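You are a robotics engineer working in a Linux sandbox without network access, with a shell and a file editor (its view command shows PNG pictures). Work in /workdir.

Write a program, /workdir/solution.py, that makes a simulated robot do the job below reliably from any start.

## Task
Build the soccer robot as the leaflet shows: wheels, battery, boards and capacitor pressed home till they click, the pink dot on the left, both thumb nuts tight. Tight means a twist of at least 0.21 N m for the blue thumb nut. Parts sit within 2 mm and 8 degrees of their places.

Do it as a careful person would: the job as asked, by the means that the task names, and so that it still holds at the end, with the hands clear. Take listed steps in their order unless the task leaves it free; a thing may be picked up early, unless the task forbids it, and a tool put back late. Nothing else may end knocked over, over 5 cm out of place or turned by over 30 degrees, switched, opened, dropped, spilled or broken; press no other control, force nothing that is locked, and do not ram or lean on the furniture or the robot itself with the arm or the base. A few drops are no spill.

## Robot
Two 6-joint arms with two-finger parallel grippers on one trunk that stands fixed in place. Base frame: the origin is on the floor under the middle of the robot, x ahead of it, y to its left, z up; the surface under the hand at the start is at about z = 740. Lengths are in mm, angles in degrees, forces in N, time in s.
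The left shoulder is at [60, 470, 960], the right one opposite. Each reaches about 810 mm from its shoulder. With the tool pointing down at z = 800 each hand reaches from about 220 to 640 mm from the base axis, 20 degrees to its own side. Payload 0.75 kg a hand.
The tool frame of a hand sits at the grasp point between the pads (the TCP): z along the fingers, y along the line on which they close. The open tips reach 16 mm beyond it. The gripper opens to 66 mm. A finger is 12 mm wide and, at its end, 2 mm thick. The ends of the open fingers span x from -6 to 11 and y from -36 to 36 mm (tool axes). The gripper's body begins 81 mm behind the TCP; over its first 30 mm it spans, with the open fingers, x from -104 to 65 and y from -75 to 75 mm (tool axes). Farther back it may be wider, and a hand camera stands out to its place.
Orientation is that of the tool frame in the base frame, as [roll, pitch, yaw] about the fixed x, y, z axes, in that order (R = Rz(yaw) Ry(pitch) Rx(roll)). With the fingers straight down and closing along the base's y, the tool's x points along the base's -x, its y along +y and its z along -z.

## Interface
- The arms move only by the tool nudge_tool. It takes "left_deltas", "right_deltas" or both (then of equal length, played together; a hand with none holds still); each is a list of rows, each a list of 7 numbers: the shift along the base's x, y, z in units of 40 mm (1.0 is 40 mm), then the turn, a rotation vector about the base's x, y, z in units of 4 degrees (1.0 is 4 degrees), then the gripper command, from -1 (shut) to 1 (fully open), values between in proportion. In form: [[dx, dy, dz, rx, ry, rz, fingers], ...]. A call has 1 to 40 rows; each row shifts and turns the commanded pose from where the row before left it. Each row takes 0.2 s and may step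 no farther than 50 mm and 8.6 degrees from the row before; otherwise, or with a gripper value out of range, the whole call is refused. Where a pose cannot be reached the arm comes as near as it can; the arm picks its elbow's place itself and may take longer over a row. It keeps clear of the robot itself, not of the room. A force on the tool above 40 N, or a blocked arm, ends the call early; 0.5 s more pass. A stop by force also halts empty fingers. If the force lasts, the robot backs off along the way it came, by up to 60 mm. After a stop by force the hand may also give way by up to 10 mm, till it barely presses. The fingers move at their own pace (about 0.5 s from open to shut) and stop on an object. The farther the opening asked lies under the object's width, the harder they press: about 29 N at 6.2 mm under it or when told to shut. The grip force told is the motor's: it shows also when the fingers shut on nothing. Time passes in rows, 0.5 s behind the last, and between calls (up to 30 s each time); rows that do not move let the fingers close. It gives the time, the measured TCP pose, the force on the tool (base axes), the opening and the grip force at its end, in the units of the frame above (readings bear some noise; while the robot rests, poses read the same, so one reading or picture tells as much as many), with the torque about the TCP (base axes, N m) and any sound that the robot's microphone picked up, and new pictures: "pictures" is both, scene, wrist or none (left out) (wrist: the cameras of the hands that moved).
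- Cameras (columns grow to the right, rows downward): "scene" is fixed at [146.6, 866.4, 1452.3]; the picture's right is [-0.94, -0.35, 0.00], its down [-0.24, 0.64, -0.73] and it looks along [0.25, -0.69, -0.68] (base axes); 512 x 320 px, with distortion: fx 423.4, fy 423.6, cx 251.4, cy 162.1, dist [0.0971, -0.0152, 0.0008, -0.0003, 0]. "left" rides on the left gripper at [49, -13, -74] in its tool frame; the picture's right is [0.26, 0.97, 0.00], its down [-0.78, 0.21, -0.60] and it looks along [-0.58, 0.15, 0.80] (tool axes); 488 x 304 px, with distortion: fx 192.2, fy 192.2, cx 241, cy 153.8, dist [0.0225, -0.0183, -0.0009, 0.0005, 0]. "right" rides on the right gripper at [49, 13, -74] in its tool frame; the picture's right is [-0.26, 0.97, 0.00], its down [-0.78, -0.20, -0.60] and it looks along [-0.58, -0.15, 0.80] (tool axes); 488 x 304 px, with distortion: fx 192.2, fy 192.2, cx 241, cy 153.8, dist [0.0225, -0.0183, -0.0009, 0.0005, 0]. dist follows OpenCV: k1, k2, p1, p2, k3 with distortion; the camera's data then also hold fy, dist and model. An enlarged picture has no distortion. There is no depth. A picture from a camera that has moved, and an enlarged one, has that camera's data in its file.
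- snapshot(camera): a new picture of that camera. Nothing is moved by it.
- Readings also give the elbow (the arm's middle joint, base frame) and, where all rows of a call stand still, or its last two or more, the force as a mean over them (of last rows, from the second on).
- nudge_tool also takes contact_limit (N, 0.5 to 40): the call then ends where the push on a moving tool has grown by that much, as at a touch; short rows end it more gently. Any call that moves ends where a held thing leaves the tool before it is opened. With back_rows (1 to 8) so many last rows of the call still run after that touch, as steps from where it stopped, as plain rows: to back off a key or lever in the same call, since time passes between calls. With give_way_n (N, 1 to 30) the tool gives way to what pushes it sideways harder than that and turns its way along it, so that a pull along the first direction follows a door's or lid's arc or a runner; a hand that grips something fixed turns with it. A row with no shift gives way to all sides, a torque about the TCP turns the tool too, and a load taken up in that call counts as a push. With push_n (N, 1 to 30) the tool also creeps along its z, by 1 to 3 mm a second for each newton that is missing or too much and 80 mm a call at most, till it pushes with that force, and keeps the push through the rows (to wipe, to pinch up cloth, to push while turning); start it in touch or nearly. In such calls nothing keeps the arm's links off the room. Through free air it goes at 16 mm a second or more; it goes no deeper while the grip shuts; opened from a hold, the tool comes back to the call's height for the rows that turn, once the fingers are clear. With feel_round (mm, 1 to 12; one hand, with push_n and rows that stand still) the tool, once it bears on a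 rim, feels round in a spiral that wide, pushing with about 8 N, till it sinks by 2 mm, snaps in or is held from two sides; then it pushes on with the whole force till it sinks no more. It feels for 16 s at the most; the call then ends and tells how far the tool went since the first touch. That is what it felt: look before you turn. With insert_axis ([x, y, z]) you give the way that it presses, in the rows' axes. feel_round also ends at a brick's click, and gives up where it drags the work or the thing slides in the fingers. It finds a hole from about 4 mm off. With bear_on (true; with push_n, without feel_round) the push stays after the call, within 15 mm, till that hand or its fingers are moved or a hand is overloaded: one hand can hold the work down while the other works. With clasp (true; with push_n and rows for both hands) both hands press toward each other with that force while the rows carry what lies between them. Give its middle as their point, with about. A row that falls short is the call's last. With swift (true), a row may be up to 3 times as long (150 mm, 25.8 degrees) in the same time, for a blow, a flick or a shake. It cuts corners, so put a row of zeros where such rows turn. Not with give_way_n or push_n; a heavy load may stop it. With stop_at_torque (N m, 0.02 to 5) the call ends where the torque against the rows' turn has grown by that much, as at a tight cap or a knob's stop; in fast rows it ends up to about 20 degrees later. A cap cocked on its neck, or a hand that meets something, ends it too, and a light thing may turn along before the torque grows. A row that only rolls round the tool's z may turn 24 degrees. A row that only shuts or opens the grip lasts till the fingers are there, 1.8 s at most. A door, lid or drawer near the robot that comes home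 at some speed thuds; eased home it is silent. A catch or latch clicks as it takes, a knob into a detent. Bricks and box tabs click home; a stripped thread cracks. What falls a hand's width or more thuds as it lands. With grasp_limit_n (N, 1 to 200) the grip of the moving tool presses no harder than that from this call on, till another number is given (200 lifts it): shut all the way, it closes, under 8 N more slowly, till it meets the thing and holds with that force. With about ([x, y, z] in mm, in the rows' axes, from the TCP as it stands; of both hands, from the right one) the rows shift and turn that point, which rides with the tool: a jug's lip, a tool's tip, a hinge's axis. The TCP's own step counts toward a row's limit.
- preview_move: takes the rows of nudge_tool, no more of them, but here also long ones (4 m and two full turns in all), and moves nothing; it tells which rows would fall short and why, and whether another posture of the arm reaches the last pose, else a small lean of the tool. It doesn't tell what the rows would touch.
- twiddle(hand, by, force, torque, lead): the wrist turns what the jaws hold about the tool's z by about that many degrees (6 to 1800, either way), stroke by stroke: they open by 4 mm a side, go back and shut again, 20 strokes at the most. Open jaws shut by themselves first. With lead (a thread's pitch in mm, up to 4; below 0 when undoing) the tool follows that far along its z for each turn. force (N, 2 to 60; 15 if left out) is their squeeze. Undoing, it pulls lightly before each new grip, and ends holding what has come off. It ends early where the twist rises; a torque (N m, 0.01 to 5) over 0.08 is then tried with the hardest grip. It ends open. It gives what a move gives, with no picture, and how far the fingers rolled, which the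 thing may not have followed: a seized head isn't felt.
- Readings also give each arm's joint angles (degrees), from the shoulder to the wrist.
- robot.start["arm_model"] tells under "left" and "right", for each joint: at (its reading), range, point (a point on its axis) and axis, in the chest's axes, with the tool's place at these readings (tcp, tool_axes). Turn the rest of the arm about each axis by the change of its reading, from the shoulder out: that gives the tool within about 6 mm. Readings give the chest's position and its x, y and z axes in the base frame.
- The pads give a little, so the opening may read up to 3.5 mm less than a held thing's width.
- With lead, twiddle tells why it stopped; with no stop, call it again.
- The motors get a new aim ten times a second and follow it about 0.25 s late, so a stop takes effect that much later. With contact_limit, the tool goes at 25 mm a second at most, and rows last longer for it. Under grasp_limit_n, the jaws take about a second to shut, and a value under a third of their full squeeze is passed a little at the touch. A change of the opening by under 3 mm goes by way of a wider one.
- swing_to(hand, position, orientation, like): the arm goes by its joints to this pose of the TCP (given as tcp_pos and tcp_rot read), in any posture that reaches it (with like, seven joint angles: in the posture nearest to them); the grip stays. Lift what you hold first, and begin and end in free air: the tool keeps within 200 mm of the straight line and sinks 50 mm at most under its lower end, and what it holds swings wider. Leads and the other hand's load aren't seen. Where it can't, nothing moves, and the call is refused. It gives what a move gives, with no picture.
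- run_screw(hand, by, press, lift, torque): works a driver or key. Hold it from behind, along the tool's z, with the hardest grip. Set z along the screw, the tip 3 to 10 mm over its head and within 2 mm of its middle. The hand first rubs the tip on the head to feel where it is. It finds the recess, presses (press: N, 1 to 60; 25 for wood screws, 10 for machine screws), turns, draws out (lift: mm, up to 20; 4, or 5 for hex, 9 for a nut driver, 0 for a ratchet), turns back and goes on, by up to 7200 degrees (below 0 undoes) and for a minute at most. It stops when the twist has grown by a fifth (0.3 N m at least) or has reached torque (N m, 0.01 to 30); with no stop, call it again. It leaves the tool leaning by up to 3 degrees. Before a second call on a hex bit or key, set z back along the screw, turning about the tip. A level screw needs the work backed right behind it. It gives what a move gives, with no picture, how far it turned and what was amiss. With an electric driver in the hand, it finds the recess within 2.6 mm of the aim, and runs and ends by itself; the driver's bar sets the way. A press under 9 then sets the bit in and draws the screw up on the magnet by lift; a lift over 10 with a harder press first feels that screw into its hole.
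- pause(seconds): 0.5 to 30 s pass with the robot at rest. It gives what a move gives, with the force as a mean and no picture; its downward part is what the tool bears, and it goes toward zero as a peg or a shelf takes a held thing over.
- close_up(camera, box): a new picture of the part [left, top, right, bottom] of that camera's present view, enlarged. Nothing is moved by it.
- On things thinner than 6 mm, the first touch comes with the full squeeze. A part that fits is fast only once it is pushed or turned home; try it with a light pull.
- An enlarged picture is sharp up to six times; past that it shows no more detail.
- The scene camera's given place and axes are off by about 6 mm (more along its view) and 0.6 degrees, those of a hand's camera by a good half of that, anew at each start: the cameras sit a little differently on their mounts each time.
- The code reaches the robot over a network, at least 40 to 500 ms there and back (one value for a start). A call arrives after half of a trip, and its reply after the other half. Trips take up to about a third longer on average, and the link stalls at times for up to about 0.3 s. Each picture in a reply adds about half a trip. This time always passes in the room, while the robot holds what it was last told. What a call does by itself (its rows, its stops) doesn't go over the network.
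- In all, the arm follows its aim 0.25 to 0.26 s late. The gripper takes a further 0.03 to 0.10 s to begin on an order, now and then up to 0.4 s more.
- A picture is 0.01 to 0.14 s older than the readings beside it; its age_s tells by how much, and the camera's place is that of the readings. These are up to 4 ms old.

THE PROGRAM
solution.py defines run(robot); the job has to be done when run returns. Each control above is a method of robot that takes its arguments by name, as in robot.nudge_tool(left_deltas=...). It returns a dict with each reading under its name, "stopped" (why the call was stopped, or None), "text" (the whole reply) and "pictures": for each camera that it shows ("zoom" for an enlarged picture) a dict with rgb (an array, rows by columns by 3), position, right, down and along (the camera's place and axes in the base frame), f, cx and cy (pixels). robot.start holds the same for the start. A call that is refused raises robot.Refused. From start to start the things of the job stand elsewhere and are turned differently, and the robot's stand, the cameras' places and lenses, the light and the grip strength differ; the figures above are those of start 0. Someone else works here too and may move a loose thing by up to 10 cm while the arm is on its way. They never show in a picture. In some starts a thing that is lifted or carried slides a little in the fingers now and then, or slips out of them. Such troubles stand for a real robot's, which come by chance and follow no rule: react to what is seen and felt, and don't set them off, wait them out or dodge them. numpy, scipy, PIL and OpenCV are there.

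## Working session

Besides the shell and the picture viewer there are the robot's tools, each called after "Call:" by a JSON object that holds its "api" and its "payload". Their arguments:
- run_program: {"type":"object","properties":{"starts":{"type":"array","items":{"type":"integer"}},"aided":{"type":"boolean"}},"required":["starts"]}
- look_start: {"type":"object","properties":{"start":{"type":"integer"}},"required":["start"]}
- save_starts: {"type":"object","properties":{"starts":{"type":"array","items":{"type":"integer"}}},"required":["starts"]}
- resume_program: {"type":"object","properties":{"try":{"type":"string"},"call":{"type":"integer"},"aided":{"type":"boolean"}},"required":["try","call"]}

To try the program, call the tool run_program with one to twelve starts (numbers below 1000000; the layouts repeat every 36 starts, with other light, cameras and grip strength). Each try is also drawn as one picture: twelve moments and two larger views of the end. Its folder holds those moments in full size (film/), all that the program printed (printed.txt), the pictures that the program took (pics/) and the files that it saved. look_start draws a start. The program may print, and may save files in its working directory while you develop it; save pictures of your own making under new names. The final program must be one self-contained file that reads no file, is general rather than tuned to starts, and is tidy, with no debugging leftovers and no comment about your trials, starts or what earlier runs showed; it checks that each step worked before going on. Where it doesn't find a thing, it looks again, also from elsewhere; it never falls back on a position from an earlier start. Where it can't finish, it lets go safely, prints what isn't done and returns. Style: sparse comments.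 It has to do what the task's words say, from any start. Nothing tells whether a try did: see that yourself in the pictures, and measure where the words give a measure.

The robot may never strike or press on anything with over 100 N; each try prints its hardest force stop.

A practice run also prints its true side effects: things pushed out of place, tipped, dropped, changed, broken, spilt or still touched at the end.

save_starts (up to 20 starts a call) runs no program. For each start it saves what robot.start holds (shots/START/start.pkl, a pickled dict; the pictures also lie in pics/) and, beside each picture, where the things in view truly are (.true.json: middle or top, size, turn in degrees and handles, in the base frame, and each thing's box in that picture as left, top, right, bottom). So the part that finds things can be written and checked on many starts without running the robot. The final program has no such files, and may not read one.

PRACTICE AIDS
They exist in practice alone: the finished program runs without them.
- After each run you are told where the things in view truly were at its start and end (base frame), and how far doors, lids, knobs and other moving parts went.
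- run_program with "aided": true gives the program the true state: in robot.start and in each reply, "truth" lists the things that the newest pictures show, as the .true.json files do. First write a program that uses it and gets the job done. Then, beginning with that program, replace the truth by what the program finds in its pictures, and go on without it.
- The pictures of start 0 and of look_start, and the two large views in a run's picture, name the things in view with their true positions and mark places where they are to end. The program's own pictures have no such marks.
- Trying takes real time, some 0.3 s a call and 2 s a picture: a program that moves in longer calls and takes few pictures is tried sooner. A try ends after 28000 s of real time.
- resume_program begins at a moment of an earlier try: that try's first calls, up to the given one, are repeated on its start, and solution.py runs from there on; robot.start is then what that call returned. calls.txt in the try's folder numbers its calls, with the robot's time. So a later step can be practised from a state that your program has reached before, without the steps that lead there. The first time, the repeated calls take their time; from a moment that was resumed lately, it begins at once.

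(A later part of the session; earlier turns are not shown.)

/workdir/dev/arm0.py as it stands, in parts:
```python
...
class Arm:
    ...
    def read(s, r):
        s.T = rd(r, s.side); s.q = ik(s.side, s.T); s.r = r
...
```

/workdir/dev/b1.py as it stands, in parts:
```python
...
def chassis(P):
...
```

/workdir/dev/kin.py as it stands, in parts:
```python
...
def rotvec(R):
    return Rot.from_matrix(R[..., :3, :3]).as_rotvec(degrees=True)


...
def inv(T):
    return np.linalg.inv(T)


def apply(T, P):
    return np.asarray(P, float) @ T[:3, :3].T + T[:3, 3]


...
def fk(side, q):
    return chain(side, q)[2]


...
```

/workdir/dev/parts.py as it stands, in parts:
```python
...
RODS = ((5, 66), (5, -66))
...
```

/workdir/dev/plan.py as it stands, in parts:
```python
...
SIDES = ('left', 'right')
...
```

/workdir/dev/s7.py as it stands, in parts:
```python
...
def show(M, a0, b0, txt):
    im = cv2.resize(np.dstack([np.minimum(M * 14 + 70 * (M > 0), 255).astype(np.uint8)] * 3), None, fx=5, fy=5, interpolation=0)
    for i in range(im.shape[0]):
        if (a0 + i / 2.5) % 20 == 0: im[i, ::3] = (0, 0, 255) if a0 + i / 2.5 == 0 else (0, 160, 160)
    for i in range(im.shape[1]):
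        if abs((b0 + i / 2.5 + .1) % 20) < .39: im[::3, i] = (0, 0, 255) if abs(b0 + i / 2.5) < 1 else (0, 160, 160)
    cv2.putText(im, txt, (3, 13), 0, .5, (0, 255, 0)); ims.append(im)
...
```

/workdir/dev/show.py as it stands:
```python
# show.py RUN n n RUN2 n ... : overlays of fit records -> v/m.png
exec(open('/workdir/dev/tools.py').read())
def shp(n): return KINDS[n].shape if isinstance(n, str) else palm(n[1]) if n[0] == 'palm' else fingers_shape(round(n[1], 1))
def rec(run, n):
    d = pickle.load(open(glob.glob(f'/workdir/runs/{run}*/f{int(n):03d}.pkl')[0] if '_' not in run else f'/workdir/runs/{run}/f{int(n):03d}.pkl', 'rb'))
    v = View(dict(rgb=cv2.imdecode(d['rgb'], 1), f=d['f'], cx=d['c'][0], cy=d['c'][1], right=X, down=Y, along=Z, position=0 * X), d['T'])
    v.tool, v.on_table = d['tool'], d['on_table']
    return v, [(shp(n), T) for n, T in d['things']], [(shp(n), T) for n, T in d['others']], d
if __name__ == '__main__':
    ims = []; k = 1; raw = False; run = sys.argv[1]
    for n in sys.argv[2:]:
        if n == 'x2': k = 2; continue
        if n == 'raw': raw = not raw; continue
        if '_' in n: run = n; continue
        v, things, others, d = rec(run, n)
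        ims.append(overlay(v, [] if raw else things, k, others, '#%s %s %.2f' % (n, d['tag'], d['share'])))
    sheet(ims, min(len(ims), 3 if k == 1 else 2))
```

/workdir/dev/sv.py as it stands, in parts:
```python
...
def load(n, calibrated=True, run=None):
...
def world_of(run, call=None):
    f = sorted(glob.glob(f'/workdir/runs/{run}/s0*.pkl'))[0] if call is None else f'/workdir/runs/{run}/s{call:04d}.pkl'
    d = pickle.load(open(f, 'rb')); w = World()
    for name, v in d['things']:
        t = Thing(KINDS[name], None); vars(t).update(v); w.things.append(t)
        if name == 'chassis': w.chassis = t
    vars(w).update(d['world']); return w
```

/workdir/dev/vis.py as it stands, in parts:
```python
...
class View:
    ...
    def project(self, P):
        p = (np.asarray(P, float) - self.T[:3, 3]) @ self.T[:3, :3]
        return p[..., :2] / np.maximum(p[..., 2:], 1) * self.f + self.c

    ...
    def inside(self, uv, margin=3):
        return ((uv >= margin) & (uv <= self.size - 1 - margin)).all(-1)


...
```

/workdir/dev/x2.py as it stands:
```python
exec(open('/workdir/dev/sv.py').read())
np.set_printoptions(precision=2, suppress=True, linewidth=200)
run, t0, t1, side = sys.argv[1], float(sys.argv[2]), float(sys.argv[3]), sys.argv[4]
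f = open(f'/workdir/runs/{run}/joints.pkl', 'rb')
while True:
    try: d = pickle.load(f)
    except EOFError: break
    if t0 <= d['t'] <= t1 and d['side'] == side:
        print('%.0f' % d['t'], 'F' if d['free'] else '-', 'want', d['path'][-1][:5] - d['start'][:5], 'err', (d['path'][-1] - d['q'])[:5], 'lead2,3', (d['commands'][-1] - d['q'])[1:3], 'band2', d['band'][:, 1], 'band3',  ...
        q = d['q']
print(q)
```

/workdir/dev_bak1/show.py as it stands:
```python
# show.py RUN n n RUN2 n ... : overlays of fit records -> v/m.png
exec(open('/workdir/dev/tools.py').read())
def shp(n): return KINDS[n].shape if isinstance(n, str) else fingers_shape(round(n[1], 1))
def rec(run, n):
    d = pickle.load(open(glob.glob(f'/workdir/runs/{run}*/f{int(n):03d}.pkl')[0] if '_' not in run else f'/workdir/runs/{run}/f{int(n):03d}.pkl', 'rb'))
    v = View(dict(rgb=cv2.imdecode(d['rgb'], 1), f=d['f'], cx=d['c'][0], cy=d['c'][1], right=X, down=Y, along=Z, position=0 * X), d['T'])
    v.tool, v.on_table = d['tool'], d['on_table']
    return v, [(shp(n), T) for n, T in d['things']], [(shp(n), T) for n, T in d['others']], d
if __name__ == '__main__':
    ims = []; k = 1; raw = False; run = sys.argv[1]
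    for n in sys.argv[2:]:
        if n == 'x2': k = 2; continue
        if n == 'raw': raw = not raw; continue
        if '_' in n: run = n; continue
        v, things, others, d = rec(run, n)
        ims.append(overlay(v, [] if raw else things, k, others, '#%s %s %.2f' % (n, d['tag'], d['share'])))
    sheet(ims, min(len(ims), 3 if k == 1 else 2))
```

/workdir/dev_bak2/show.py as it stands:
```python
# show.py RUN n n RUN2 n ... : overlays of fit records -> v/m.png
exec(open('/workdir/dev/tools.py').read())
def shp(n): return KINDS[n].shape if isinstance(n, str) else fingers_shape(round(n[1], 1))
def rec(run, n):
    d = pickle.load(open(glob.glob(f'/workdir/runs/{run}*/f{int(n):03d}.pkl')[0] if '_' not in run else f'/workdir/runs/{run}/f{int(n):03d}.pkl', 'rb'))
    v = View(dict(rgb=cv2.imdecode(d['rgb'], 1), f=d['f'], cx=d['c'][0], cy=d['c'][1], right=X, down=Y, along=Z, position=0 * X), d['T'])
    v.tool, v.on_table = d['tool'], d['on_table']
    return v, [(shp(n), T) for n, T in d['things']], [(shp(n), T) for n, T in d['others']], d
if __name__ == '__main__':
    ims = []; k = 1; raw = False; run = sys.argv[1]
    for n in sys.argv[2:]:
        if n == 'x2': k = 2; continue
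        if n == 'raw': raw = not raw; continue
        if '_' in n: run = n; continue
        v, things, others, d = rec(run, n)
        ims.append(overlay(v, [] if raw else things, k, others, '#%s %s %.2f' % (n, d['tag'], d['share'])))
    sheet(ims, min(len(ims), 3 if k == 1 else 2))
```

```bash
cd /workdir; cat > dev/x3.py <<'E'
exec(open('/workdir/dev/sv.py').read())
np.set_printoptions(precision=1, suppress=True, linewidth=200)
for run in sys.argv[1:]:
  for side in SIDES:
    f = open(f'/workdir/runs/{run}/joints.pkl', 'rb'); out = []; big = False; n = 0
    while True:
        try: d = pickle.load(f)
        except EOFError: break
        if d['side'] == side and d['free']:
            A, B = fk(side, d['path'][-1]), fk(side, d['q'])
            e = np.linalg.norm(rotvec(A[:3, :3] @ B[:3, :3].T)); p = np.linalg.norm(A[:3, 3] - B[:3, 3])
            out.append((d['t'], e, p))
    o = np.array(out)
    print(run, side, len(o), 'rot 50/90/max', np.percentile(o[:, 1], [50, 90, 100]), 'pos', np.percentile(o[:, 2], [50, 90, 100]), 'big:', ' '.join('%d:%.1f/%.0f' % tuple(r) for r in o[o[:, 1] > 1.3][:7]))
E
./py dev/x3.py $(cd runs; ls -d 042_*)
```

```text
042_start37 left 143 rot 50/90/max [ 0.4  0.7 22.5] pos [  1.6   3.6 150.4] big: 1070:22.5/150
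042_start37 right 84 rot 50/90/max [0.4 1.3 2.4] pos [ 2.1  8.6 10.4] big: 1084:1.3/10 1141:1.3/10 1150:1.5/9 1219:1.3/9 1235:1.5/8 1243:1.3/9 1262:1.9/9
042_start39 left 95 rot 50/90/max [0.3 0.6 0.8] pos [1.5 3.  6.9] big: 
042_start39 right 51 rot 50/90/max [0.3 0.5 0.9] pos [1.4 2.4 7.1] big: 
042_start40 left 119 rot 50/90/max [0.3 0.6 0.7] pos [1.5 3.1 5.3] big: 
042_start40 right 70 rot 50/90/max [0.3 0.5 0.9] pos [1.6 3.1 8.7] big: 
042_start41 left 116 rot 50/90/max [0.3 0.5 0.8] pos [1.6 3.  6.8] big: 
042_start41 right 36 rot 50/90/max [0.3 0.5 0.6] pos [1.3 2.4 4.7] big: 
042_start42 left 110 rot 50/90/max [0.3 0.5 0.8] pos [1.7 3.9 6. ] big: 
042_start42 right 37 rot 50/90/max [0.3 0.5 0.6] pos [1.7 2.7 3.7] big: 
042_start43 left 82 rot 50/90/max [0.3 0.5 0.8] pos [1.5 3.1 4.7] big: 
042_start43 right 26 rot 50/90/max [0.3 0.8 1.3] pos [ 1.7  5.9 10.6] big: 
042_start44 left 68 rot 50/90/max [0.3 0.7 1.9] pos [ 1.8  4.9 17.8] big: 633:1.8/18 634:1.8/18 636:1.9/18
042_start44 right 109 rot 50/90/max [0.6 2.  2.1] pos [2.4 7.4 9.2] big: 752:1.5/7 787:1.7/6 789:1.9/3 790:2.0/3 791:2.0/3 807:1.6/6 808:1.5/7
042_start45 left 74 rot 50/90/max [0.3 0.5 0.6] pos [1.4 2.9 5.9] big: 
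042_start45 right 36 rot 50/90/max [0.2 0.5 0.5] pos [1.3 1.9 3.2] big: 
042_start46 left 50 rot 50/90/max [0.3 0.5 0.6] pos [1.5 2.8 4.8] big: 
042_start46 right 27 rot 50/90/max [0.3 0.5 0.7] pos [1.5 2.6 3.4] big: 
042_start47 left 27 rot 50/90/max [0.2 0.4 0.5] pos [1.2 2.  5.4] big: 
042_start47 right 56 rot 50/90/max [0.3 0.5 0.8] pos [1.6 2.8 4.7] big: 
```

```bash
cd /workdir; ./py dev/x2.py 042_start44 560 760 right | cut -c1-200; grep "~" runs/042_start44/log.txt | cut -c1-220 | head; echo; ./py dev/x2.py 042_start37 960 1150 right | cut -c1-200;  grep "~" runs/042_start37/log.txt | cut -c1-250
```

```text
568 F want [ 41.49  41.32 -50.88  42.84  14.83] err [-0.03  0.32 -0.02  0.51  0.09] lead2,3 [-0.19 -0.73] band2 [-2.8 -0.5] band3 [-0.71 -0.03] [-11.  -8.  -2.]
570 F want [ 2.53 -0.61  5.38  0.62 -6.07] err [-0.04  0.15  0.21  0.55 -0.28] lead2,3 [-2.56  0.16] band2 [-2.71 -0.41] band3 [-0.72 -0.05] [11.  9.  1.]
572 F want [ 1.69  0.93  1.84  0.69 -3.07] err [-0.11  0.32 -0.22  0.56  0.  ] lead2,3 [-0.05 -0.23] band2 [-2.65 -0.37] band3 [-0.7  -0.01] [2. 1. 3.]
573 F want [-0.11  0.32 -0.22  0.56  0.  ] err [-0.1  -0.03 -0.07  0.51  0.06] lead2,3 [-0.31 -0.8 ] band2 [-2.6  -0.28] band3 [-0.73 -0.05] [-2. -3.  1.]
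574 F want [-0.1  -0.03 -0.07  0.51  0.06] err [-0.09 -0.04 -0.05  0.51  0.04] lead2,3 [-0.79 -0.78] band2 [-2.6  -0.29] band3 [-0.73 -0.05] [-4. -4. -1.]
590 F want [ -7.25  13.06 -11.93 -29.14 -12.2 ] err [ 0.03 -0.28  0.22  0.28 -0.09] lead2,3 [-0.62  0.12] band2 [-2.81 -0.34] band3 [-0.78 -0.1 ] [-3. -2.  1.]
591 F want [ 0.03  0.48  0.93  0.42 -1.52] err [-0.    0.03  0.06  0.27 -0.13] lead2,3 [-0.39  0.01] band2 [-2.88 -0.42] band3 [-0.74 -0.06] [2. 1. 3.]
602 F want [-0.01  1.33 -1.   -0.17  0.34] err [-0.1   0.34 -0.74  0.26  0.22] lead2,3 [-0.07 -1.48] band2 [-2.87 -0.41] band3 [-0.73 -0.05] [-13.  -9.   0.]
605 F want [ 0.1   1.21 -0.9   0.04 -0.38] err [ 0.03 -0.05 -0.29 -0.25 -0.05] lead2,3 [-0.39 -1.03] band2 [-2.82 -0.34] band3 [-0.74 -0.05] [-13.  -9.   2.]
606 F want [ 0.    0.38 -0.43 -0.22 -0.32] err [-0.01  0.2  -0.46 -0.11  0.1 ] lead2,3 [-0.15 -1.25] band2 [-2.84 -0.36] band3 [-0.79 -0.09] [-10.  -9.   1.]
607 - want [-0.01  0.51 -0.49 -0.08 -0.17] err [-0.    0.07 -0.4  -0.11  0.07] lead2,3 [-0.29 -1.2 ] band2 [-2.84 -0.35] band3 [-0.8  -0.09] [-10.  -7.   2.]
608 - want [-0.    0.39 -0.25 -0.06 -0.39] err [ 0.09 -0.04 -0.05  0.   -0.21] lead2,3 [-0.4  -0.84] band2 [-2.84 -0.36] band3 [-0.8  -0.09] [-9. -7.  1.]
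609 - want [ 0.09  0.23  0.07  0.04 -0.59] err [ 0.11  0.17 -0.5  -0.16  0.24] lead2,3 [-0.18 -0.6 ] band2 [-2.84 -0.35] band3 [-0.8 -0.1] [3. 2. 3.]
610 - want [ 0.11  0.64 -0.33 -0.09 -0.38] err [-0.05 -0.07 -0.06  0.09 -0.15] lead2,3 [-0.43 -0.86] band2 [-2.84 -0.35] band3 [-0.8 -0.1] [-12.  -9.   1.]
611 - want [-0.05  0.26  0.04  0.14 -0.57] err [ 0.06 -0.11  0.02  0.06 -0.25] lead2,3 [-0.46 -0.19] band2 [-2.84 -0.35] band3 [-0.8 -0.1] [2. 4. 2.]
612 - want [ 0.06  0.22  0.11  0.11 -0.66] err [ 0.08  0.26 -0.14 -0.05 -0.12] lead2,3 [-0.09 -0.24] band2 [-2.84 -0.35] band3 [-0.8 -0.1] [ 8.  4. 11.]
613 - want [ 0.08  0.41 -0.11 -0.03 -0.29] err [ 0.04  0.41 -0.09  0.09 -0.28] lead2,3 [ 0.05 -0.89] band2 [-2.84 -0.35] band3 [-0.8 -0.1] [-8. -8.  9.]
617 - want [-0.65 -3.4   0.83 -0.2   2.65] err [ 0.14 -0.36  0.56 -0.11 -0.48] lead2,3 [-3.18  0.48] band2 [-2.83 -0.35] band3 [-0.79 -0.08] [ 9.  8. -3.]
619 F want [-0.44 -2.99 -1.05 -0.31  4.03] err [-0.23 -0.3   0.78  0.38 -0.68] lead2,3 [-3.11  0.01] band2 [-2.82 -0.36] band3 [-0.77 -0.07] [-1. -0. -5.]
626 F want [-37.68 -53.51  57.57 -12.74   2.46] err [ 0.26 -0.02 -0.07 -0.12  0.31] lead2,3 [-1.72  0.04] band2 [-1.7  -0.13] band3 [-0.58  0.11] [ 9.  0. -1.]
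664 F want [  76.18   40.71   -5.11 -117.85  -40.26] err [ 0.16 -0.25  0.39 -0.51  0.99] lead2,3 [-0.54 -0.35] band2 [-2.5  -0.29] band3 [-0.74 -0.06] [-1. -4.  4.]
675 F want [-75.79 -41.     5.48 117.16  41.56] err [-0.05 -0.75 -0.18 -0.04  0.46] lead2,3 [-2.46 -0.09] band2 [-1.72 -0.13] band3 [-0.6   0.08] [ 8.  1. -0.]
753 F want [ 36.66  52.26 -57.2   34.81  10.54] err [-0.29 -0.14 -0.4   1.37  1.17] lead2,3 [-0.56 -0.42] band2 [-2.9  -0.42] band3 [-0.7  -0.02] [0. 0. 1.]
[  35.89   47.61   55.2    36.39   83.11 -102.01]
637   ~ stopped in row 1 (left hand): the force on the tool passed its limit at 40 N (the readings are from after the stop); the commanded pose is now the measured one
702   ~ stopped in row 4 (left hand): the force on the tool passed its limit at 40 N (the readings are from after the stop); the commanded pose is now the measured one
763   ~ heard: snap

963 F want [-2.48 -3.33 -3.32 -0.69  7.05] err [ 0.03  0.12 -0.29 -0.11  0.25] lead2,3 [-2.  -1.8] band2 [-2.12  0.17] band3 [-1.5  -0.84] [ 0.  2. -4.]
969 F want [-45.65 -29.11  37.87 -25.74  -0.79] err [ 0.16  0.06 -0.09 -0.09  0.33] lead2,3 [-1.23 -0.71] band2 [-1.29  0.26] band3 [-1.3  -0.61] [8. 0. 2.]
981 F want [ 57.79  32.66 -45.98 -18.88 -16.57] err [-0.06  0.06 -0.27 -0.07  0.04] lead2,3 [ 0.28 -1.91] band2 [-2.22  0.22] band3 [-1.63 -0.96] [-4. -7. -1.]
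986 - want [ 1.14 -4.15  1.16 -0.05  3.19] err [-0.15  0.2  -0.26  0.05  0.28] lead2,3 [-1.9  -1.23] band2 [-2.1   0.27] band3 [-1.66 -0.97] [ 8. 10.  2.]
988 - want [ 0.34 -0.88 -4.02  0.62  4.75] err [-0.01  0.31 -0.36 -0.39  0.33] lead2,3 [-1.73 -2.06] band2 [-2.04  0.3 ] band3 [-1.7 -1. ] [ 2.  2. -3.]
1001 F want [-59.34 -27.05  47.99  17.65   9.51] err [ 0.14 -0.07  0.17 -0.08  0.2 ] lead2,3 [-1.32 -0.48] band2 [-1.25  0.3 ] band3 [-1.35 -0.66] [9. 1. 1.]
1009 F want [ 66.89  40.66 -53.78 -31.07  -4.19] err [-0.04  0.17 -0.61 -0.37  0.3 ] lead2,3 [ 0.41 -2.36] band2 [-2.32  0.23] band3 [-1.73 -1.04] [ -6. -12.  -2.]
1018 F want [-66.85 -40.55  53.3   30.73   4.73] err [ 0.11 -0.01  0.   -0.29  0.01] lead2,3 [-1.25 -0.61] band2 [-1.25  0.33] band3 [-1.31 -0.61] [ 7.  1. -0.]
1033 F want [ 63.96  45.76 -68.62 -28.9    2.47] err [-0.1  -0.07 -0.32 -0.22  0.3 ] lead2,3 [ 0.4  -2.45] band2 [-2.18  0.46] band3 [-2.12 -1.43] [-1. -1.  1.]
1050 F want [-63.99 -45.95  68.46  28.45  -2.3 ] err [-0.13  0.06  0.07  0.12  0.27] lead2,3 [-1.21 -0.55] band2 [-1.27  0.3 ] band3 [-1.33 -0.62] [7. 0. 0.]
1057 F want [ 66.73  40.73 -53.78 -30.88  -4.16] err [-0.1  -0.2   0.15 -0.04  0.1 ] lead2,3 [ 0.09 -1.65] band2 [-2.27  0.29] band3 [-1.8  -1.09] [ -4. -10.  -1.]
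1084 F want [-66.97 -40.89  54.02  30.96   4.52] err [ 0.68 -1.24  1.38  1.28 -0.34] lead2,3 [-2.52  0.78] band2 [-1.32  0.25] band3 [-1.3 -0.6] [ 7.  0. -1.]
1133 F want [ 65.29  -3.23 -13.    -9.53  10.89] err [ 1.4   0.18 -0.18 -0.04 -0.86] lead2,3 [-1.02 -1.57] band2 [-1.19  0.36] band3 [-1.39 -0.69] [ 1.  1. -3.]
1141 F want [-17.45  21.67 -27.33  13.59  19.74] err [ 0.73 -0.18  0.15  1.36 -0.61] lead2,3 [ 0.16 -1.51] band2 [-1.63  0.34] band3 [-1.66 -0.96] [-8. -8. -6.]
[ 44.14  13.87  69.95   1.25 107.92  16.68]
662   ~ heard: snap
722   ~ heard: snap
820   ~ heard: snap
914   ~ heard: snap
1071   ~ heard: thud | stopped in row 7 (left hand): the force on the tool passed its limit at 40 N (the readings are from after the stop); the commanded pose is now the measured one
    ~~~~~~~~~^^
    ~~~~~~~~~~~~^^^^^^^^^^^^^^^^^^^^^^^^^^^^^^^^^^^^^^^^^^^^^^^^^^^^^
    ~~~~^^
                   ~~~~~~~~~~~~~^^^^^^^^^^^^^^^^^^^^^^^^^^^^^^^^^^^^^^^^^^^^^^^^^^^^^^^^
```

```bash
cd /workdir; W=170 ./tl 042_start37 968 1090 | head -50; echo; grep -n "WAY deck" -A26 runs/042_start40/log.txt | cut -c1-170 | head -50
```

```text
969 #236 find 0.88 [1.9 -0.5 -0.5] [0.3 -0.5 -0.1] sd 0.13 T348,-8,941 E351,-5,944
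969 WAY deck left 1.5 True None [0 -0.8 -0.6 3.2 36.3 11.5]
974 #237 sight 0.00 [0 0 0.] [0 0 0.] sd 2.0 
974 #238 find 0.91 [0.1 0.1 -0.3] [-0.2 0.1 -0.2] sd 0.13 T504,41,895 E507,46,898
974 aim [0 -0.5 -16.7 -0.3 -0.4 0.5] [2. 2. 2. 0.6 0.6 1. ]
981 watch 16 2.0 1.2 2.9 244.1 [64.3 30 -70.4] [-7.9 -52.5 -84.7]
981 #239 sight 0.00 [0 0 0.] [0 0 0.] sd 2.0 
981 #240 find 0.90 [0 0 -0.] [0.1 0.1 0 ] sd 0.13 T502,41,893 E505,46,895
981 #241 sight 0.00 [0 0 0.] [0 0 0.] sd 2.0 
981 TROUBLE the chassis is not where it was
1010 relocated 0.8 [-1.1 0.6 0 -0.3 0.1 0.1]
1010 WAY deck left 6.3 True None [0 -0.8 -0.6 2.8 36.3 11.8]
1025 #242 sight 0.00 [0 0 0.] [0 0 0.] sd 2.0 
1025 #243 find 0.91 [0 0.1 -0.2] [0.3 0 0.1] sd 0.13 T502,42,897 E505,46,900
1025 aim [0.6 0 -18.6 -0.4 0.1 0.4] [2. 2. 2. 0.6 0.6 1. ]
1033 watch 16 2.0 1.2 2.9 244.1 [70.7 6.3 -70.4] [-6.7 -52.1 -85.1]
1034 #244 sight 0.00 [0 0 0.] [0 0 0.] sd 2.0 
1034 #245 find 0.90 [0 0 -0.] [0 0 0.] sd 0.13 T501,42,894 E504,46,896
1034 #246 sight 0.00 [0 0 0.] [0 0 0.] sd 2.0 
1034 TROUBLE the chassis is not where it was
1058 relocated 0.9 [0 -0.4 0.1 0 0 0 ]
1058 WAY deck left 6.1 None right [0 -0.8 -0.6 3. 36.2 11.9]
1058 route left -2.9 250 30
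1071 ~ heard: thud | stopped in row 7 (left hand): the force on the tool passed its limit at 40 N (the readings are from after the stop); the commanded pose is now the me
1071 TROUBLE the deck slipped out

496:1111 WAY deck right 4.1 True None [  0.3   0.   -0.9 -42.5 -24.   20. ]
497-1128 #227 find 0.87 moved [0.6 0.  0.3] [-0.2 -0.1  0.1] sd 0.15 T500,-188,766 E504,-181,766
498-1131 #228 find 0.87 moved [-0.3  0.3 -0.2] [ 0.   0.1 -0.1] sd 0.13 T500,-188,766 E504,-181,766
499-1136 gripped deck 23.7 24.4 [ 0.4 -0.4  1.5  0.  -0.1  0.1]
500-1139 #229 find 0.86 moved [ 1.  -0.5  0.6] [-0.5  0.1  1.1] sd 0.13 T496,-189,806 E500,-182,806
501:1139 WAY deck right 0.3 True None [  0.3  -0.   -0.9 -43.9 -24.   18.5]
502-1145 #230 sight 0.52 moved [-1.   4.3 -1.4] [ 0.2  0.  -0.8] sd 1.05 
503-1145 #231 find 0.84 moved [ 0.2 -0.4 -0.1] [-0.1  0.3 -0.4] sd 0.17 T456,38,893 E457,44,893
504-1145 aim [  1.5   6.4 -14.2   0.8  -1.   -0.3] [2.8 1.9 1.6 1.2 1.4 0.7]
505-1154 watch 10 2.0 0.7 3.1 244.1 [-15.8 -68.7 -70.9] [ 84.    8.7 -53.5]
506-1155 #232 sight 0.55 moved [-1.   4.6 -0.9] [ 0.2  0.  -0.8] sd 0.84 
507-1155 #233 find 0.86 moved [ 0.1 -0.   0. ] [ 0.  -0.  -0.1] sd 0.17 T456,38,896 E457,44,896
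508-1155 #234 sight 0.49 moved [-0.5 -0.2  0.1] [-0.  0. -0.] sd 1.83 
509-1155 aim [  1.4   6.8 -13.8   0.8  -1.   -0.2] [1.9 1.3 1.4 0.8 0.9 0.6]
510-1158 near 13.7 [2.1 1.3 0. ] [-0.6 -0.1 -0.2] [ 6.8 13.3 -1. ]
511-1158 #235 sight 0.59 moved [-0.9  4.2 -0.2] [ 0.2  0.  -1.1] sd 0.79 
512-1158 #236 find 0.86 moved [ 0. -0. -0.] [-0.  0.  0.] sd 0.17 T455,43,893 E456,50,893
513-1158 #237 sight 0.51 moved [ 1.5  0.5 -0.2] [ 0.  -0.1  0.1] sd 3.52 
514-1158 #238 find 0.92 moved [-1.5  4.4 -0.5] [ 0.7  0.2 -1.3] sd 0.25 T455,43,893 E457,51,892
515-1158 news [-1.5  4.4 -0.5  0.7  0.1 -1.3] 4.0 [-0.   0.  -0.   0.   0.1  0. ]
516-1158 aim [  2.3   1.1 -12.8  -0.8  -0.6  -0.6] [1.5 1.1 1.1 0.7 0.7 0.5]
517-1161 near 13.7 [ 1.1 -0.1  0. ] [-1.4  0.7 -0.6] [ 8.7 17.1  3.6]
518-1163 near 10.4 [-0.4  0.1 -0. ] [-0.3  0.3 -0. ] [ -9.8 -17.1   2.3]
519-1164 down 76.4 77.7 [ 0.7  0.9 -0.   0.   0.1  0.1] [ -9.7 -16.6   0. ] 
520-1166 down 73.9 77.9 [ 0.2  0.5 -0.   0.   0.1  0.1] [ -8.7 -15.    3.4] 
521-1167 down 71.4 74.3 [-0.8  1.3 -0.   0.2  0.3  0. ] [1.9 5.4 8.3] 
522-1169 down 68.9 74.1 [-1.1  0.9 -0.   0.1  0.3  0. ] [-2.2 -1.1  8.9] 
523-1170 down 67.6 73.9 [-0.5  0.8 -0.  -0.1  0.3  0.1] [-4.2 -7.8  7.3] 
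524-1175 rocked 70.6 [ 0.4  0.8 -0.   0.2 -0.   0.3] [ -8.3 -14.1   2. ] 
525-1176 down 65.1 69.9 [ 0.2 -0.1  0.   0.  -0.   0.2] [-0.8 -1.1  8.3] 
526-1178 down 63.4 68.5 [-0.1  0.1 -0.   0.   0.1  0.1] [ 1.1  5.2 10.5] 
527-1180 down 62.0 68.3 [-0.   0.  -0.   0.   0.1  0.1] [ -6.1 -11.    6.5] 
--
535:1214 WAY deck right 7.7 True None [  0.1   0.   -1.  -41.4 -24.1  18.2]
536-1222 TROUBLE a pose is out of reach
537:1222 WAY deck right 6.2 None left [  0.1   0.   -1.  -41.4 -24.1  18.2]
538-1235 #244 find 0.80 moved [-0.3  0.9  0.1] [0.1 0.1 0.9] sd 0.19 T317,-3,949 E319,2,949
539-1235 #245 meet 0.89 moved [1.8 1.1 2.8] [0.7 0.5 0.3] sd 0.14 T317,-3,949 E320,1,950
540-1239 #246 meet 0.90 moved [0.1 0.2 0.2] [-0.   0.1 -0. ] sd 0.15 T318,-2,949 E320,1,951
541-1244 taken 37.5 38.0 [ 0.2 -0.7 -0.2  0.1  0.2  0.1]
542-1254 #247 find 0.90 moved [ 0.9 -0.2 -0.2] [0.7 0.  0. ] sd 0.13 T319,-2,948 E322,1,949
543:1254 WAY deck left 1.3 True None [ 0.  -0.8 -0.6  4.  36.  11.5]
544-1260 #248 sight 0.00 moved [0. 0. 0.] [0. 0. 0.] sd 2.0 
545-1260 #249 find 0.89 moved [ 0.1  0.2 -0.3] [-0.  -0.1  0. ] sd 0.12 T457,44,899 E460,49,900
546-1260 aim [ -0.1  -0.9 -20.   -0.2   0.   -0.1] [2.  2.  2.  0.6 0.6 1. ]
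547-1269 watch 18 2.0 1.2 2.9 244.1 [ 69.9  11.  -70.7] [ -6.4 -49.4 -86.7]
548-1270 #250 sight 0.00 moved [0. 0. 0.] [0. 0. 0.] sd 2.0 
549-1270 #251 find 0.89 moved [ 0.  0. -0.] [0. 0. 0.] sd 0.12 T456,43,896 E458,49,897
550-1270 #252 sight 0.00 moved [0. 0. 0.] [0. 0. 0.] sd 2.0 
551-1270 TROUBLE the chassis is not where it was
```

```bash
cd /workdir; sed -n 527,535p runs/042_start40/log.txt | cut -c1-170; ./py dev/show.py 042_start37 237 241 242 042_start40 230 234 237 raw 042_start37 raw
```

```text
1180 down 62.0 68.3 [-0.   0.  -0.   0.   0.1  0.1] [ -6.1 -11.    6.5] 
1180 #239 sight 0.44 moved [-1.1 -0.5 -0.4] [ 0.3  0.  -1. ] sd 1.09 
1180 #240 find 0.45 moved [ 1.3 -1.6  0.2] [-0.1 -0.6 -1.7] sd 0.35 T457,42,890 E460,49,879
1180 #241 find 0.32 moved [-2.6 -3.1 -8.3] [-1.9  4.1 -2.9] sd 0.41 T457,42,890 E455,48,862
1180 #242 find 0.86 moved [ 0.6 -2.3  1.6] [-1.1 -2.3 -2.6] sd 0.19 T457,42,890 E458,49,890
1180 #243 sight 0.41 moved [ 0.8  0.4 -0.2] [ 0.  -0.   0.1] sd 3.83 
1180 TROUBLE the chassis is not where it was
1214 relocated 0.8 [ 0.9  1.2 -0.1 -0.4  0.2  0.1]
1214 WAY deck right 7.7 True None [  0.1   0.   -1.  -41.4 -24.1  18.2]
```

View /workdir/v/m.png

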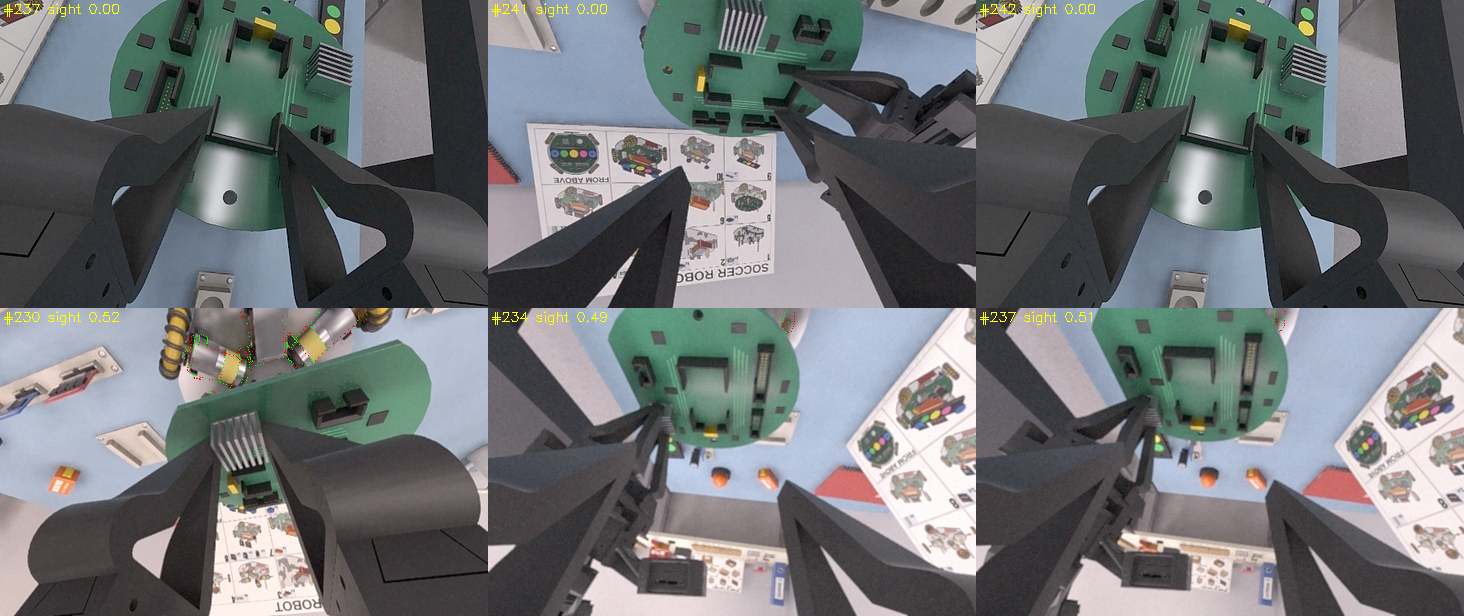

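```bash
cd /workdir; ./py dev/show.py 042_start40 236 238 242 243 x2; grep -l "WAY deck" runs/0[23]*/log.txt | tail -5; ./py dev/x2.py 042_start40 1158 1181 right | cut -c1-200
```

```text
runs/028_start108/log.txt
runs/028_start144/log.txt
runs/028_start180/log.txt
runs/028_start216/log.txt
runs/036_start2/log.txt
1158 F want [ 0.34 -0.06  1.05 -0.62 -2.65] err [ 0.    0.41 -0.3  -0.38 -0.32] lead2,3 [-2.6  -0.36] band2 [-3.   -0.49] band3 [-0.69 -0.07] [ 7. 13. -1.]
1161 F want [ 0.13 -0.06  1.83 -1.01 -2.3 ] err [-0.09  0.8  -0.17  0.01 -0.15] lead2,3 [-2.2  -0.29] band2 [-2.99 -0.48] band3 [-0.74 -0.12] [ 9. 17.  4.]
1163 F want [-0.02  2.7  -3.37  0.    2.31] err [-0.03  0.72  0.01  0.1  -0.32] lead2,3 [ 0.22 -0.73] band2 [-3.02 -0.5 ] band3 [-0.74 -0.13] [-10. -17.   2.]
1164 - want [-0.02  0.58 -0.76  0.16  0.55] err [-0.05  0.45 -0.65  0.12  0.2 ] lead2,3 [ 0.07 -1.39] band2 [-2.94 -0.38] band3 [-0.74 -0.12] [-10. -17.   0.]
1166 - want [-0.05  0.5  -0.28  0.09 -0.21] err [-0.05  0.24  0.25  0.08 -0.5 ] lead2,3 [-0.14 -0.48] band2 [-2.94 -0.38] band3 [-0.74 -0.12] [ -9. -15.   3.]
1167 - want [-0.05  0.31  0.62  0.05 -0.9 ] err [-0.    0.27 -0.06  0.35 -0.24] lead2,3 [-0.11 -0.18] band2 [-2.94 -0.38] band3 [-0.74 -0.12] [2. 5. 8.]
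1169 - want [-0.    0.33  0.29  0.32 -0.63] err [ 0.03  0.29  0.32  0.27 -0.52] lead2,3 [-0.09  0.2 ] band2 [-2.94 -0.38] band3 [-0.74 -0.12] [-2. -1.  9.]
1170 - want [ 0.02  0.33  0.5   0.25 -0.73] err [-0.01  0.49  0.15  0.2  -0.45] lead2,3 [0.11 0.02] band2 [-2.94 -0.38] band3 [-0.74 -0.13] [-4. -8.  7.]
1175 - want [-0.01  0.49  0.15  0.2  -0.45] err [-0.07 -0.02  0.63  0.08 -0.89] lead2,3 [-0.4   0.16] band2 [-2.94 -0.38] band3 [-0.74 -0.12] [ -8. -14.   2.]
1176 - want [-0.07  0.06  0.97  0.05 -1.28] err [-0.04  0.03  0.87 -0.05 -0.93] lead2,3 [-0.35  0.74] band2 [-2.95 -0.38] band3 [-0.74 -0.12] [-1. -1.  8.]
1178 - want [-0.04  0.08  1.1  -0.07 -1.2 ] err [-0.03  0.17  0.62  0.04 -0.75] lead2,3 [-0.21  0.49] band2 [-2.94 -0.38] band3 [-0.74 -0.12] [ 1.  5. 10.]
1180 - want [-0.03  0.22  0.8   0.02 -0.96] err [-0.04  0.2   0.8   0.02 -0.95] lead2,3 [-0.18  0.67] band2 [-2.94 -0.38] band3 [-0.74 -0.12] [ -6. -11.   6.]
[ 61.06  50.83  44.36 -20.61  77.47  63.88]
```

View /workdir/v/m.png

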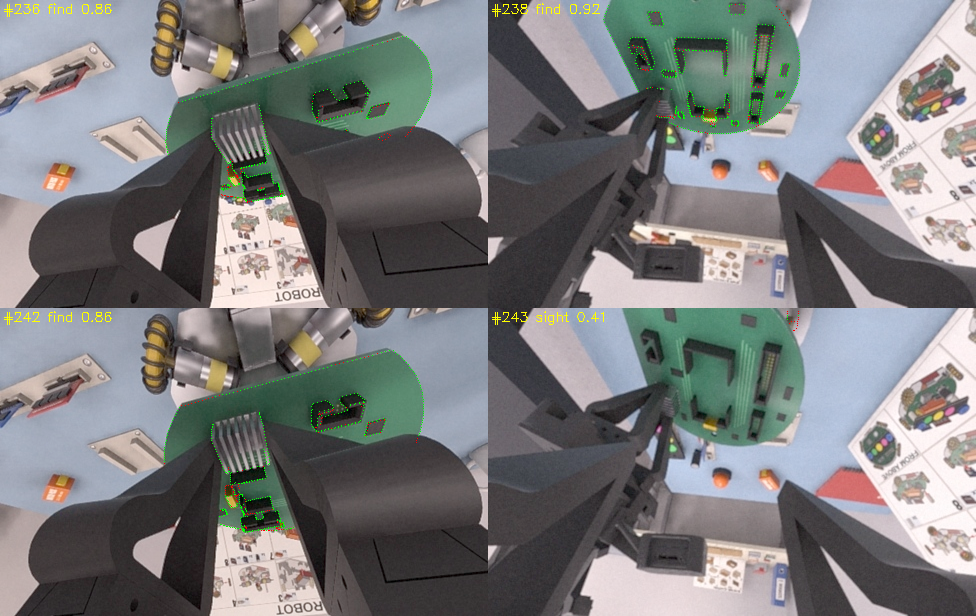

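```bash
cd /workdir; for r in 036_start2 028_start108 028_start144; do echo == $r; awk '/WAY deck/{n++} n>=2' runs/$r/log.txt | awk '/SAVED/{exit} {print}' | tail -n 60 | grep "down\|near\|left \|rocked\|aim" | tr -s ' ' | cut -c1-120 | head -22; done; grep -n "deck" runs/042_start40/printed.txt | head
```

```text
== 036_start2
872 aim [ 0.5 0.8 -19.9 0.2 -0.4 -0.3] [2.4 1. 1.3]
874 near 13.9 [-0.1 0.5 0. ] [ 0.2 0.1 -0.2] [10.8 11.5 -0.2]
874 aim [ -0.3 1.1 -14.4 0.3 0.1 -0.2] [2.5 1.1 1.3]
876 near 8.1 [ 0.9 0.5 -0. ] [ 0.1 0.2 -0.4] [ 8.5 8.4 -2.2]
877 near 1.0 [-0.4 1.8 0. ] [-0.1 0.3 0. ] [12.3 13.6 -0.9]
879 aim [ -0.8 0.6 -20.1 -0.1 0. -0.2] [2.5 1.1 1.3]
880 near 15.0 [-0.3 0.7 0. ] [ 0.1 0.2 -0.1] [ 5.9 6. -2.7]
880 aim [ -0.1 0.6 -14.8 0.2 0.2 -0.2] [2.5 1.1 1.3]
883 near 5.3 [ 0.2 0.3 -0. ] [-0. 0.4 0. ] [12. 12.7 -0.4]
884 near 5.0 [-0.3 -0.1 0. ] [-0.2 0.5 -0.1] [ 9. 10.5 -0.9]
885 down 71.0 72.5 [-0.3 0.8 0. -0.1 0.5 -0.1] [11.3 12.1 -1.6] 
886 down 68.5 71.7 [-0.5 0.7 0. -0.3 0.6 -0.1] [10.2 11. -1.3] 
890 rocked 67.1 [ 0.2 1.1 -0. 0.4 -0.3 0.1] [-9.4 -9.2 -2.3] 
891 down 64.6 64.6 [ 0.5 0.3 -0. 0.4 -0.2 -0.1] [1.3 1.7 1.6] 
892 down 62.1 59.5 [ 0.8 0.9 -0. 0.7 -0.5 -0.1] [-7.5 -7. -0.9] 
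893 down 50.5 50.6 [ 0. 0.9 -0. 0.7 -0.4 0. ] [0.6 1. 2.3] 
895 down 41.6 41.6 [-0.1 1. 0. 0.7 -0.4 0.1] [0.8 2.3 1.6] 
896 down 32.6 32.8 [-0.2 0.7 0. 0.7 -0.4 0.2] [0.9 1.6 1.6] 
898 down 23.8 24.5 [-0.1 1.2 0. 0.7 -0.3 0.2] [0.8 1. 2. ] 
899 down 15.5 13.6 [ 0. 1.3 -0. 0.4 -0.4 0.2] [3. 3.9 0.8] 
900 down 5.0 4.1 [ 1. 0.5 -0. 0.5 -0.3 0.1] [0.8 0.1 1.6] 
901 down 1.6 1.7 [ 0.4 0.8 -0. 0.4 -0.1 -0.3] [1.2 2.1 1.3] 
== 028_start108
126 near 12.5 [ 0.2 -0.8 -0. ] [-0.2 -0.2 0.1] [10.6 18.3 -0.4]
128 near -0.3 [ 1.7 -0.5 0. ] [ 0.2 -0.3 -0.1] [13.8 20.5 -1.2]
131 near 8.7 [-0.1 0. -0. ] [ 0.2 -0.1 -0.2] [12. 20.5 0.2]
133 near 6.5 [-0.3 -0.2 -0. ] [-0. -0. -0.1] [10.2 17.5 -1.5]
134 near -0.9 [0.2 0.9 0. ] [ 0.2 -0.1 -0.1] [12.6 20. -0.6]
136 down 67.8 [-0.8 -0.4 -0. -0.2 0.1 -0. ] [ 7.6 11.4 -0.9] 
137 down 67.8 [-0.9 -0.8 -0. -0.3 0.3 0.2] [ 9.7 16.8 1.4] 
== 028_start144
114 near 8.7 [ 2.3 -0.1 0. ] [ 0.3 -0.5 -0.4] [12. 18.7 0.5]
115 near -0.2 [2.6 0.9 0. ] [ 0.3 -0.5 -0.1] [13.6 21.3 -0.4]
118 near 12.0 [-0.1 -1.1 -0. ] [-0.2 0.2 -0.2] [1.9 3.4 3.2]
120 near -1.1 [0.2 0.5 0. ] [ 0.2 -0.1 -0.2] [3.3 5.7 1.6]
121 down 62.6 [-0.1 -1.1 -0. -0.2 0. 0.2] [2.1 3. 2.1] 
122 down 54.0 [ 0.7 1. 0. 0.2 -0.3 0.1] [-5. -7. -0.2] 
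123 down 40.2 [ 0.8 0.5 0. 0.6 -0.3 -0.1] [-3.4 -4.5 0.5] 
125 down 27.5 [ 0.8 0.7 0. 0.4 -0.4 -0.1] [1.5 3.7 2.7] 
126 down 13.5 [ 0.9 0.7 0. 0.6 -0.4 -0. ] [-3.6 -5.2 1.8] 
127 down 0.9 [ 0.9 0.7 0. 0.5 -0.5 -0.1] [-2.7 -4.5 2.8] 
```

```bash
cd /workdir; grep -n "sight" runs/042_start40/log.txt | tail -22 | cut -c1-120 | head -12; ./py dev/show.py 042_start40 $(grep "sight" runs/042_start40/log.txt | tail -20 | head -4 | awk '{print substr($2,2)}') x2
```

```text
450:1070 #209 sight 0.78 moved [-0.2  0.9 -0.5] [0.  0.1 0. ] sd 0.48 
456:1076 #211 sight 0.82 moved [ 1.5 -0.4  0.4] [-0.2 -0.1  0.1] sd 0.29 
458:1076 #213 sight 0.78 moved [ 0.   1.  -0.6] [-0.1  0.1  0.1] sd 0.47 
463:1080 #215 sight 0.81 moved [ 1.5 -0.8  0.5] [-0.3 -0.1  0.1] sd 0.27 
465:1080 #217 sight 0.79 moved [ 0.1  1.1 -0.5] [-0.1  0.1  0. ] sd 0.47 
480:1101 #219 sight 0.84 moved [ 1.1 -0.8  0.1] [-0.1 -0.2 -0.1] sd 0.26 
482:1101 #221 sight 0.77 moved [-0.6  0.8 -0.8] [ 0.   0.1 -0.1] sd 0.54 
489:1111 #223 sight 0.79 moved [-0.9  1.3 -0.1] [0.1 0.1 0.1] sd 0.46 
492:1111 #225 sight 0.87 moved [0.3 0.  0.1] [-0.   0.1 -0.1] sd 0.21 
502:1145 #230 sight 0.52 moved [-1.   4.3 -1.4] [ 0.2  0.  -0.8] sd 1.05 
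506:1155 #232 sight 0.55 moved [-1.   4.6 -0.9] [ 0.2  0.  -0.8] sd 0.84 
508:1155 #234 sight 0.49 moved [-0.5 -0.2  0.1] [-0.  0. -0.] sd 1.83 
```

View /workdir/v/m.png

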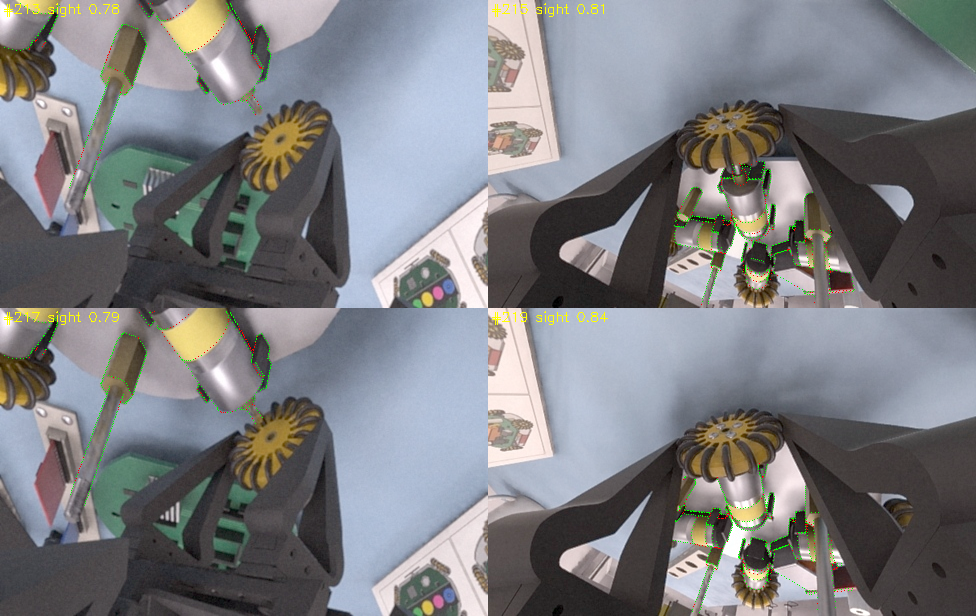

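```bash
cd /workdir; cat > dev/x3.py <<'E'
exec(open('/workdir/dev/show.py').read().split("if __name__")[0])
np.set_printoptions(precision=1, suppress=True)
exec(open('/workdir/dev/sv.py').read())
w = world_of('042_start40', 527); C = w.chassis.T; print(C[:3, 3], rotvec(C))
for n in (231, 236, 238, 242):
    v, things, others, d = rec('042_start40', n); T = things[0][1]
    print(n, rotvec(inv(C) @ T), apply(inv(C) @ T, [(5, 66, -4), (5, -66, -4), (82, 0, -4), (-66, 0, -4)]).ravel(), v.tool[:3, 3])
E
./py dev/x3.py; ls runs/042_start40/film; grep -n "WAY\|snap\|heard" runs/042_start40/log.txt | tail -12 | cut -c1-150
```

```text
[450.97  46.69 774.58] [-0.01 -0.    0.72]
231 [-0.56  1.   -0.6 ] [  3.16  63.59 107.56   1.8  -68.4  108.85  79.46  -3.21 106.86 -68.51  -1.66 109.44] [404.96  20.5  906.08]
236 [ 0.91  0.21 -0.7 ] [  2.87  69.25 109.03   1.25 -62.73 106.93  79.05   2.32 107.7  -68.93   4.13 108.24] [404.06  25.67 904.59]
238 [ 1.34  0.28 -0.75] [  3.54  70.07 108.83   1.82 -61.89 105.74  79.67   3.09 106.9  -68.31   5.01 107.64] [ 484.91  125.08 1019.2 ]
242 [ -1.49 -12.69  -3.91] [ 11.36  67.46 103.32   2.06 -64.19 105.73  81.65  -3.35 121.49 -62.39   6.23  88.87] [406.16  27.47 890.92]
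00_0s.png
01_47s.png
02_77s.png
03_123s.png
04_196s.png
05_313s.png
06_407s.png
07_563s.png
08_786s.png
09_1027s.png
10_1139s.png
11_1329s.png
420:978 down -1.6 0.5 [-0.6  0.4  1.1  0.1 -0.4  0.3] [ -6.7 -10.    4.2] heard: snap
425:984 WAY wheel left 10.2 None right [ 0.3  0.  -0.9 -6.8  0.  18.9]
430:1011 WAY wheel left 9.1 None right [-0.3 -0.1 -0.9  6.   2.  19.3]
436:1045 WAY wheel right 4.3 True None [-0.  -1.   0.  -0.1  8.3  4.1]
487:1105   ~ heard: snap
488:1105 push 6 [-0.1 -0.4  0.1 -0.4  0.1  0.2] [ 4.9 -3.4  0.7] heard: snap None
496:1111 WAY deck right 4.1 True None [  0.3   0.   -0.9 -42.5 -24.   20. ]
501:1139 WAY deck right 0.3 True None [  0.3  -0.   -0.9 -43.9 -24.   18.5]
535:1214 WAY deck right 7.7 True None [  0.1   0.   -1.  -41.4 -24.1  18.2]
537:1222 WAY deck right 6.2 None left [  0.1   0.   -1.  -41.4 -24.1  18.2]
543:1254 WAY deck left 1.3 True None [ 0.  -0.8 -0.6  4.  36.  11.5]
553:1302 WAY deck left 6.3 True None [ 0.  -0.8 -0.6  3.9 35.8 11.8]
```

```bash
cd /workdir; cat > dev/x3.py <<'E'
exec(open('/workdir/dev/show.py').read().split("if __name__")[0])
ims = []
import os
for run, ns in (('042_start40', range(20, 226)), ('036_start2', range(20, 200))):
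    c = []
    for n in ns:
        if not os.path.exists(f'/workdir/runs/{run}/f{n:03d}.pkl'): continue
        v, things, others, d = rec(run, n)
        if d['tag'] != 'sight' or d['share'] < .7: continue
        for x, y in RODS:
            P = apply(things[0][1], [(x, y, z) for z in (85, 95, 105)]); uv = v.project(P)
            if v.inside(uv, 15).all(): c.append((np.linalg.norm(uv[0] - uv[2]), n, uv, v))
    for s, n, uv, v in sorted(c, key=lambda c: -c[0])[:18:3]:
        k = 4; im = cv2.resize((255 * (v.rgb[..., ::-1] / 255.) ** .7).astype(np.uint8), None, fx=k, fy=k, interpolation=cv2.INTER_CUBIC)
        for p, col in zip(uv, ((255, 0, 0), (0, 255, 0), (0, 0, 255))): cv2.circle(im, tuple(((p + .5) * k).astype(int)), 3, col, -1)
        ims.append(cv2.getRectSubPix(im, (320, 320), tuple(float(a) for a in uv[1] * k))); cv2.putText(ims[-1], f'{run[-2:]} {n}', (3, 13), 0, .5, (0, 255, 255))
cv2.imwrite('/workdir/v/m.png', np.vstack([np.hstack(ims[i:i + 4]) for i in range(0, len(ims) - 3, 4)]))
E
./py dev/x3.py
```

```text
(no output)
```

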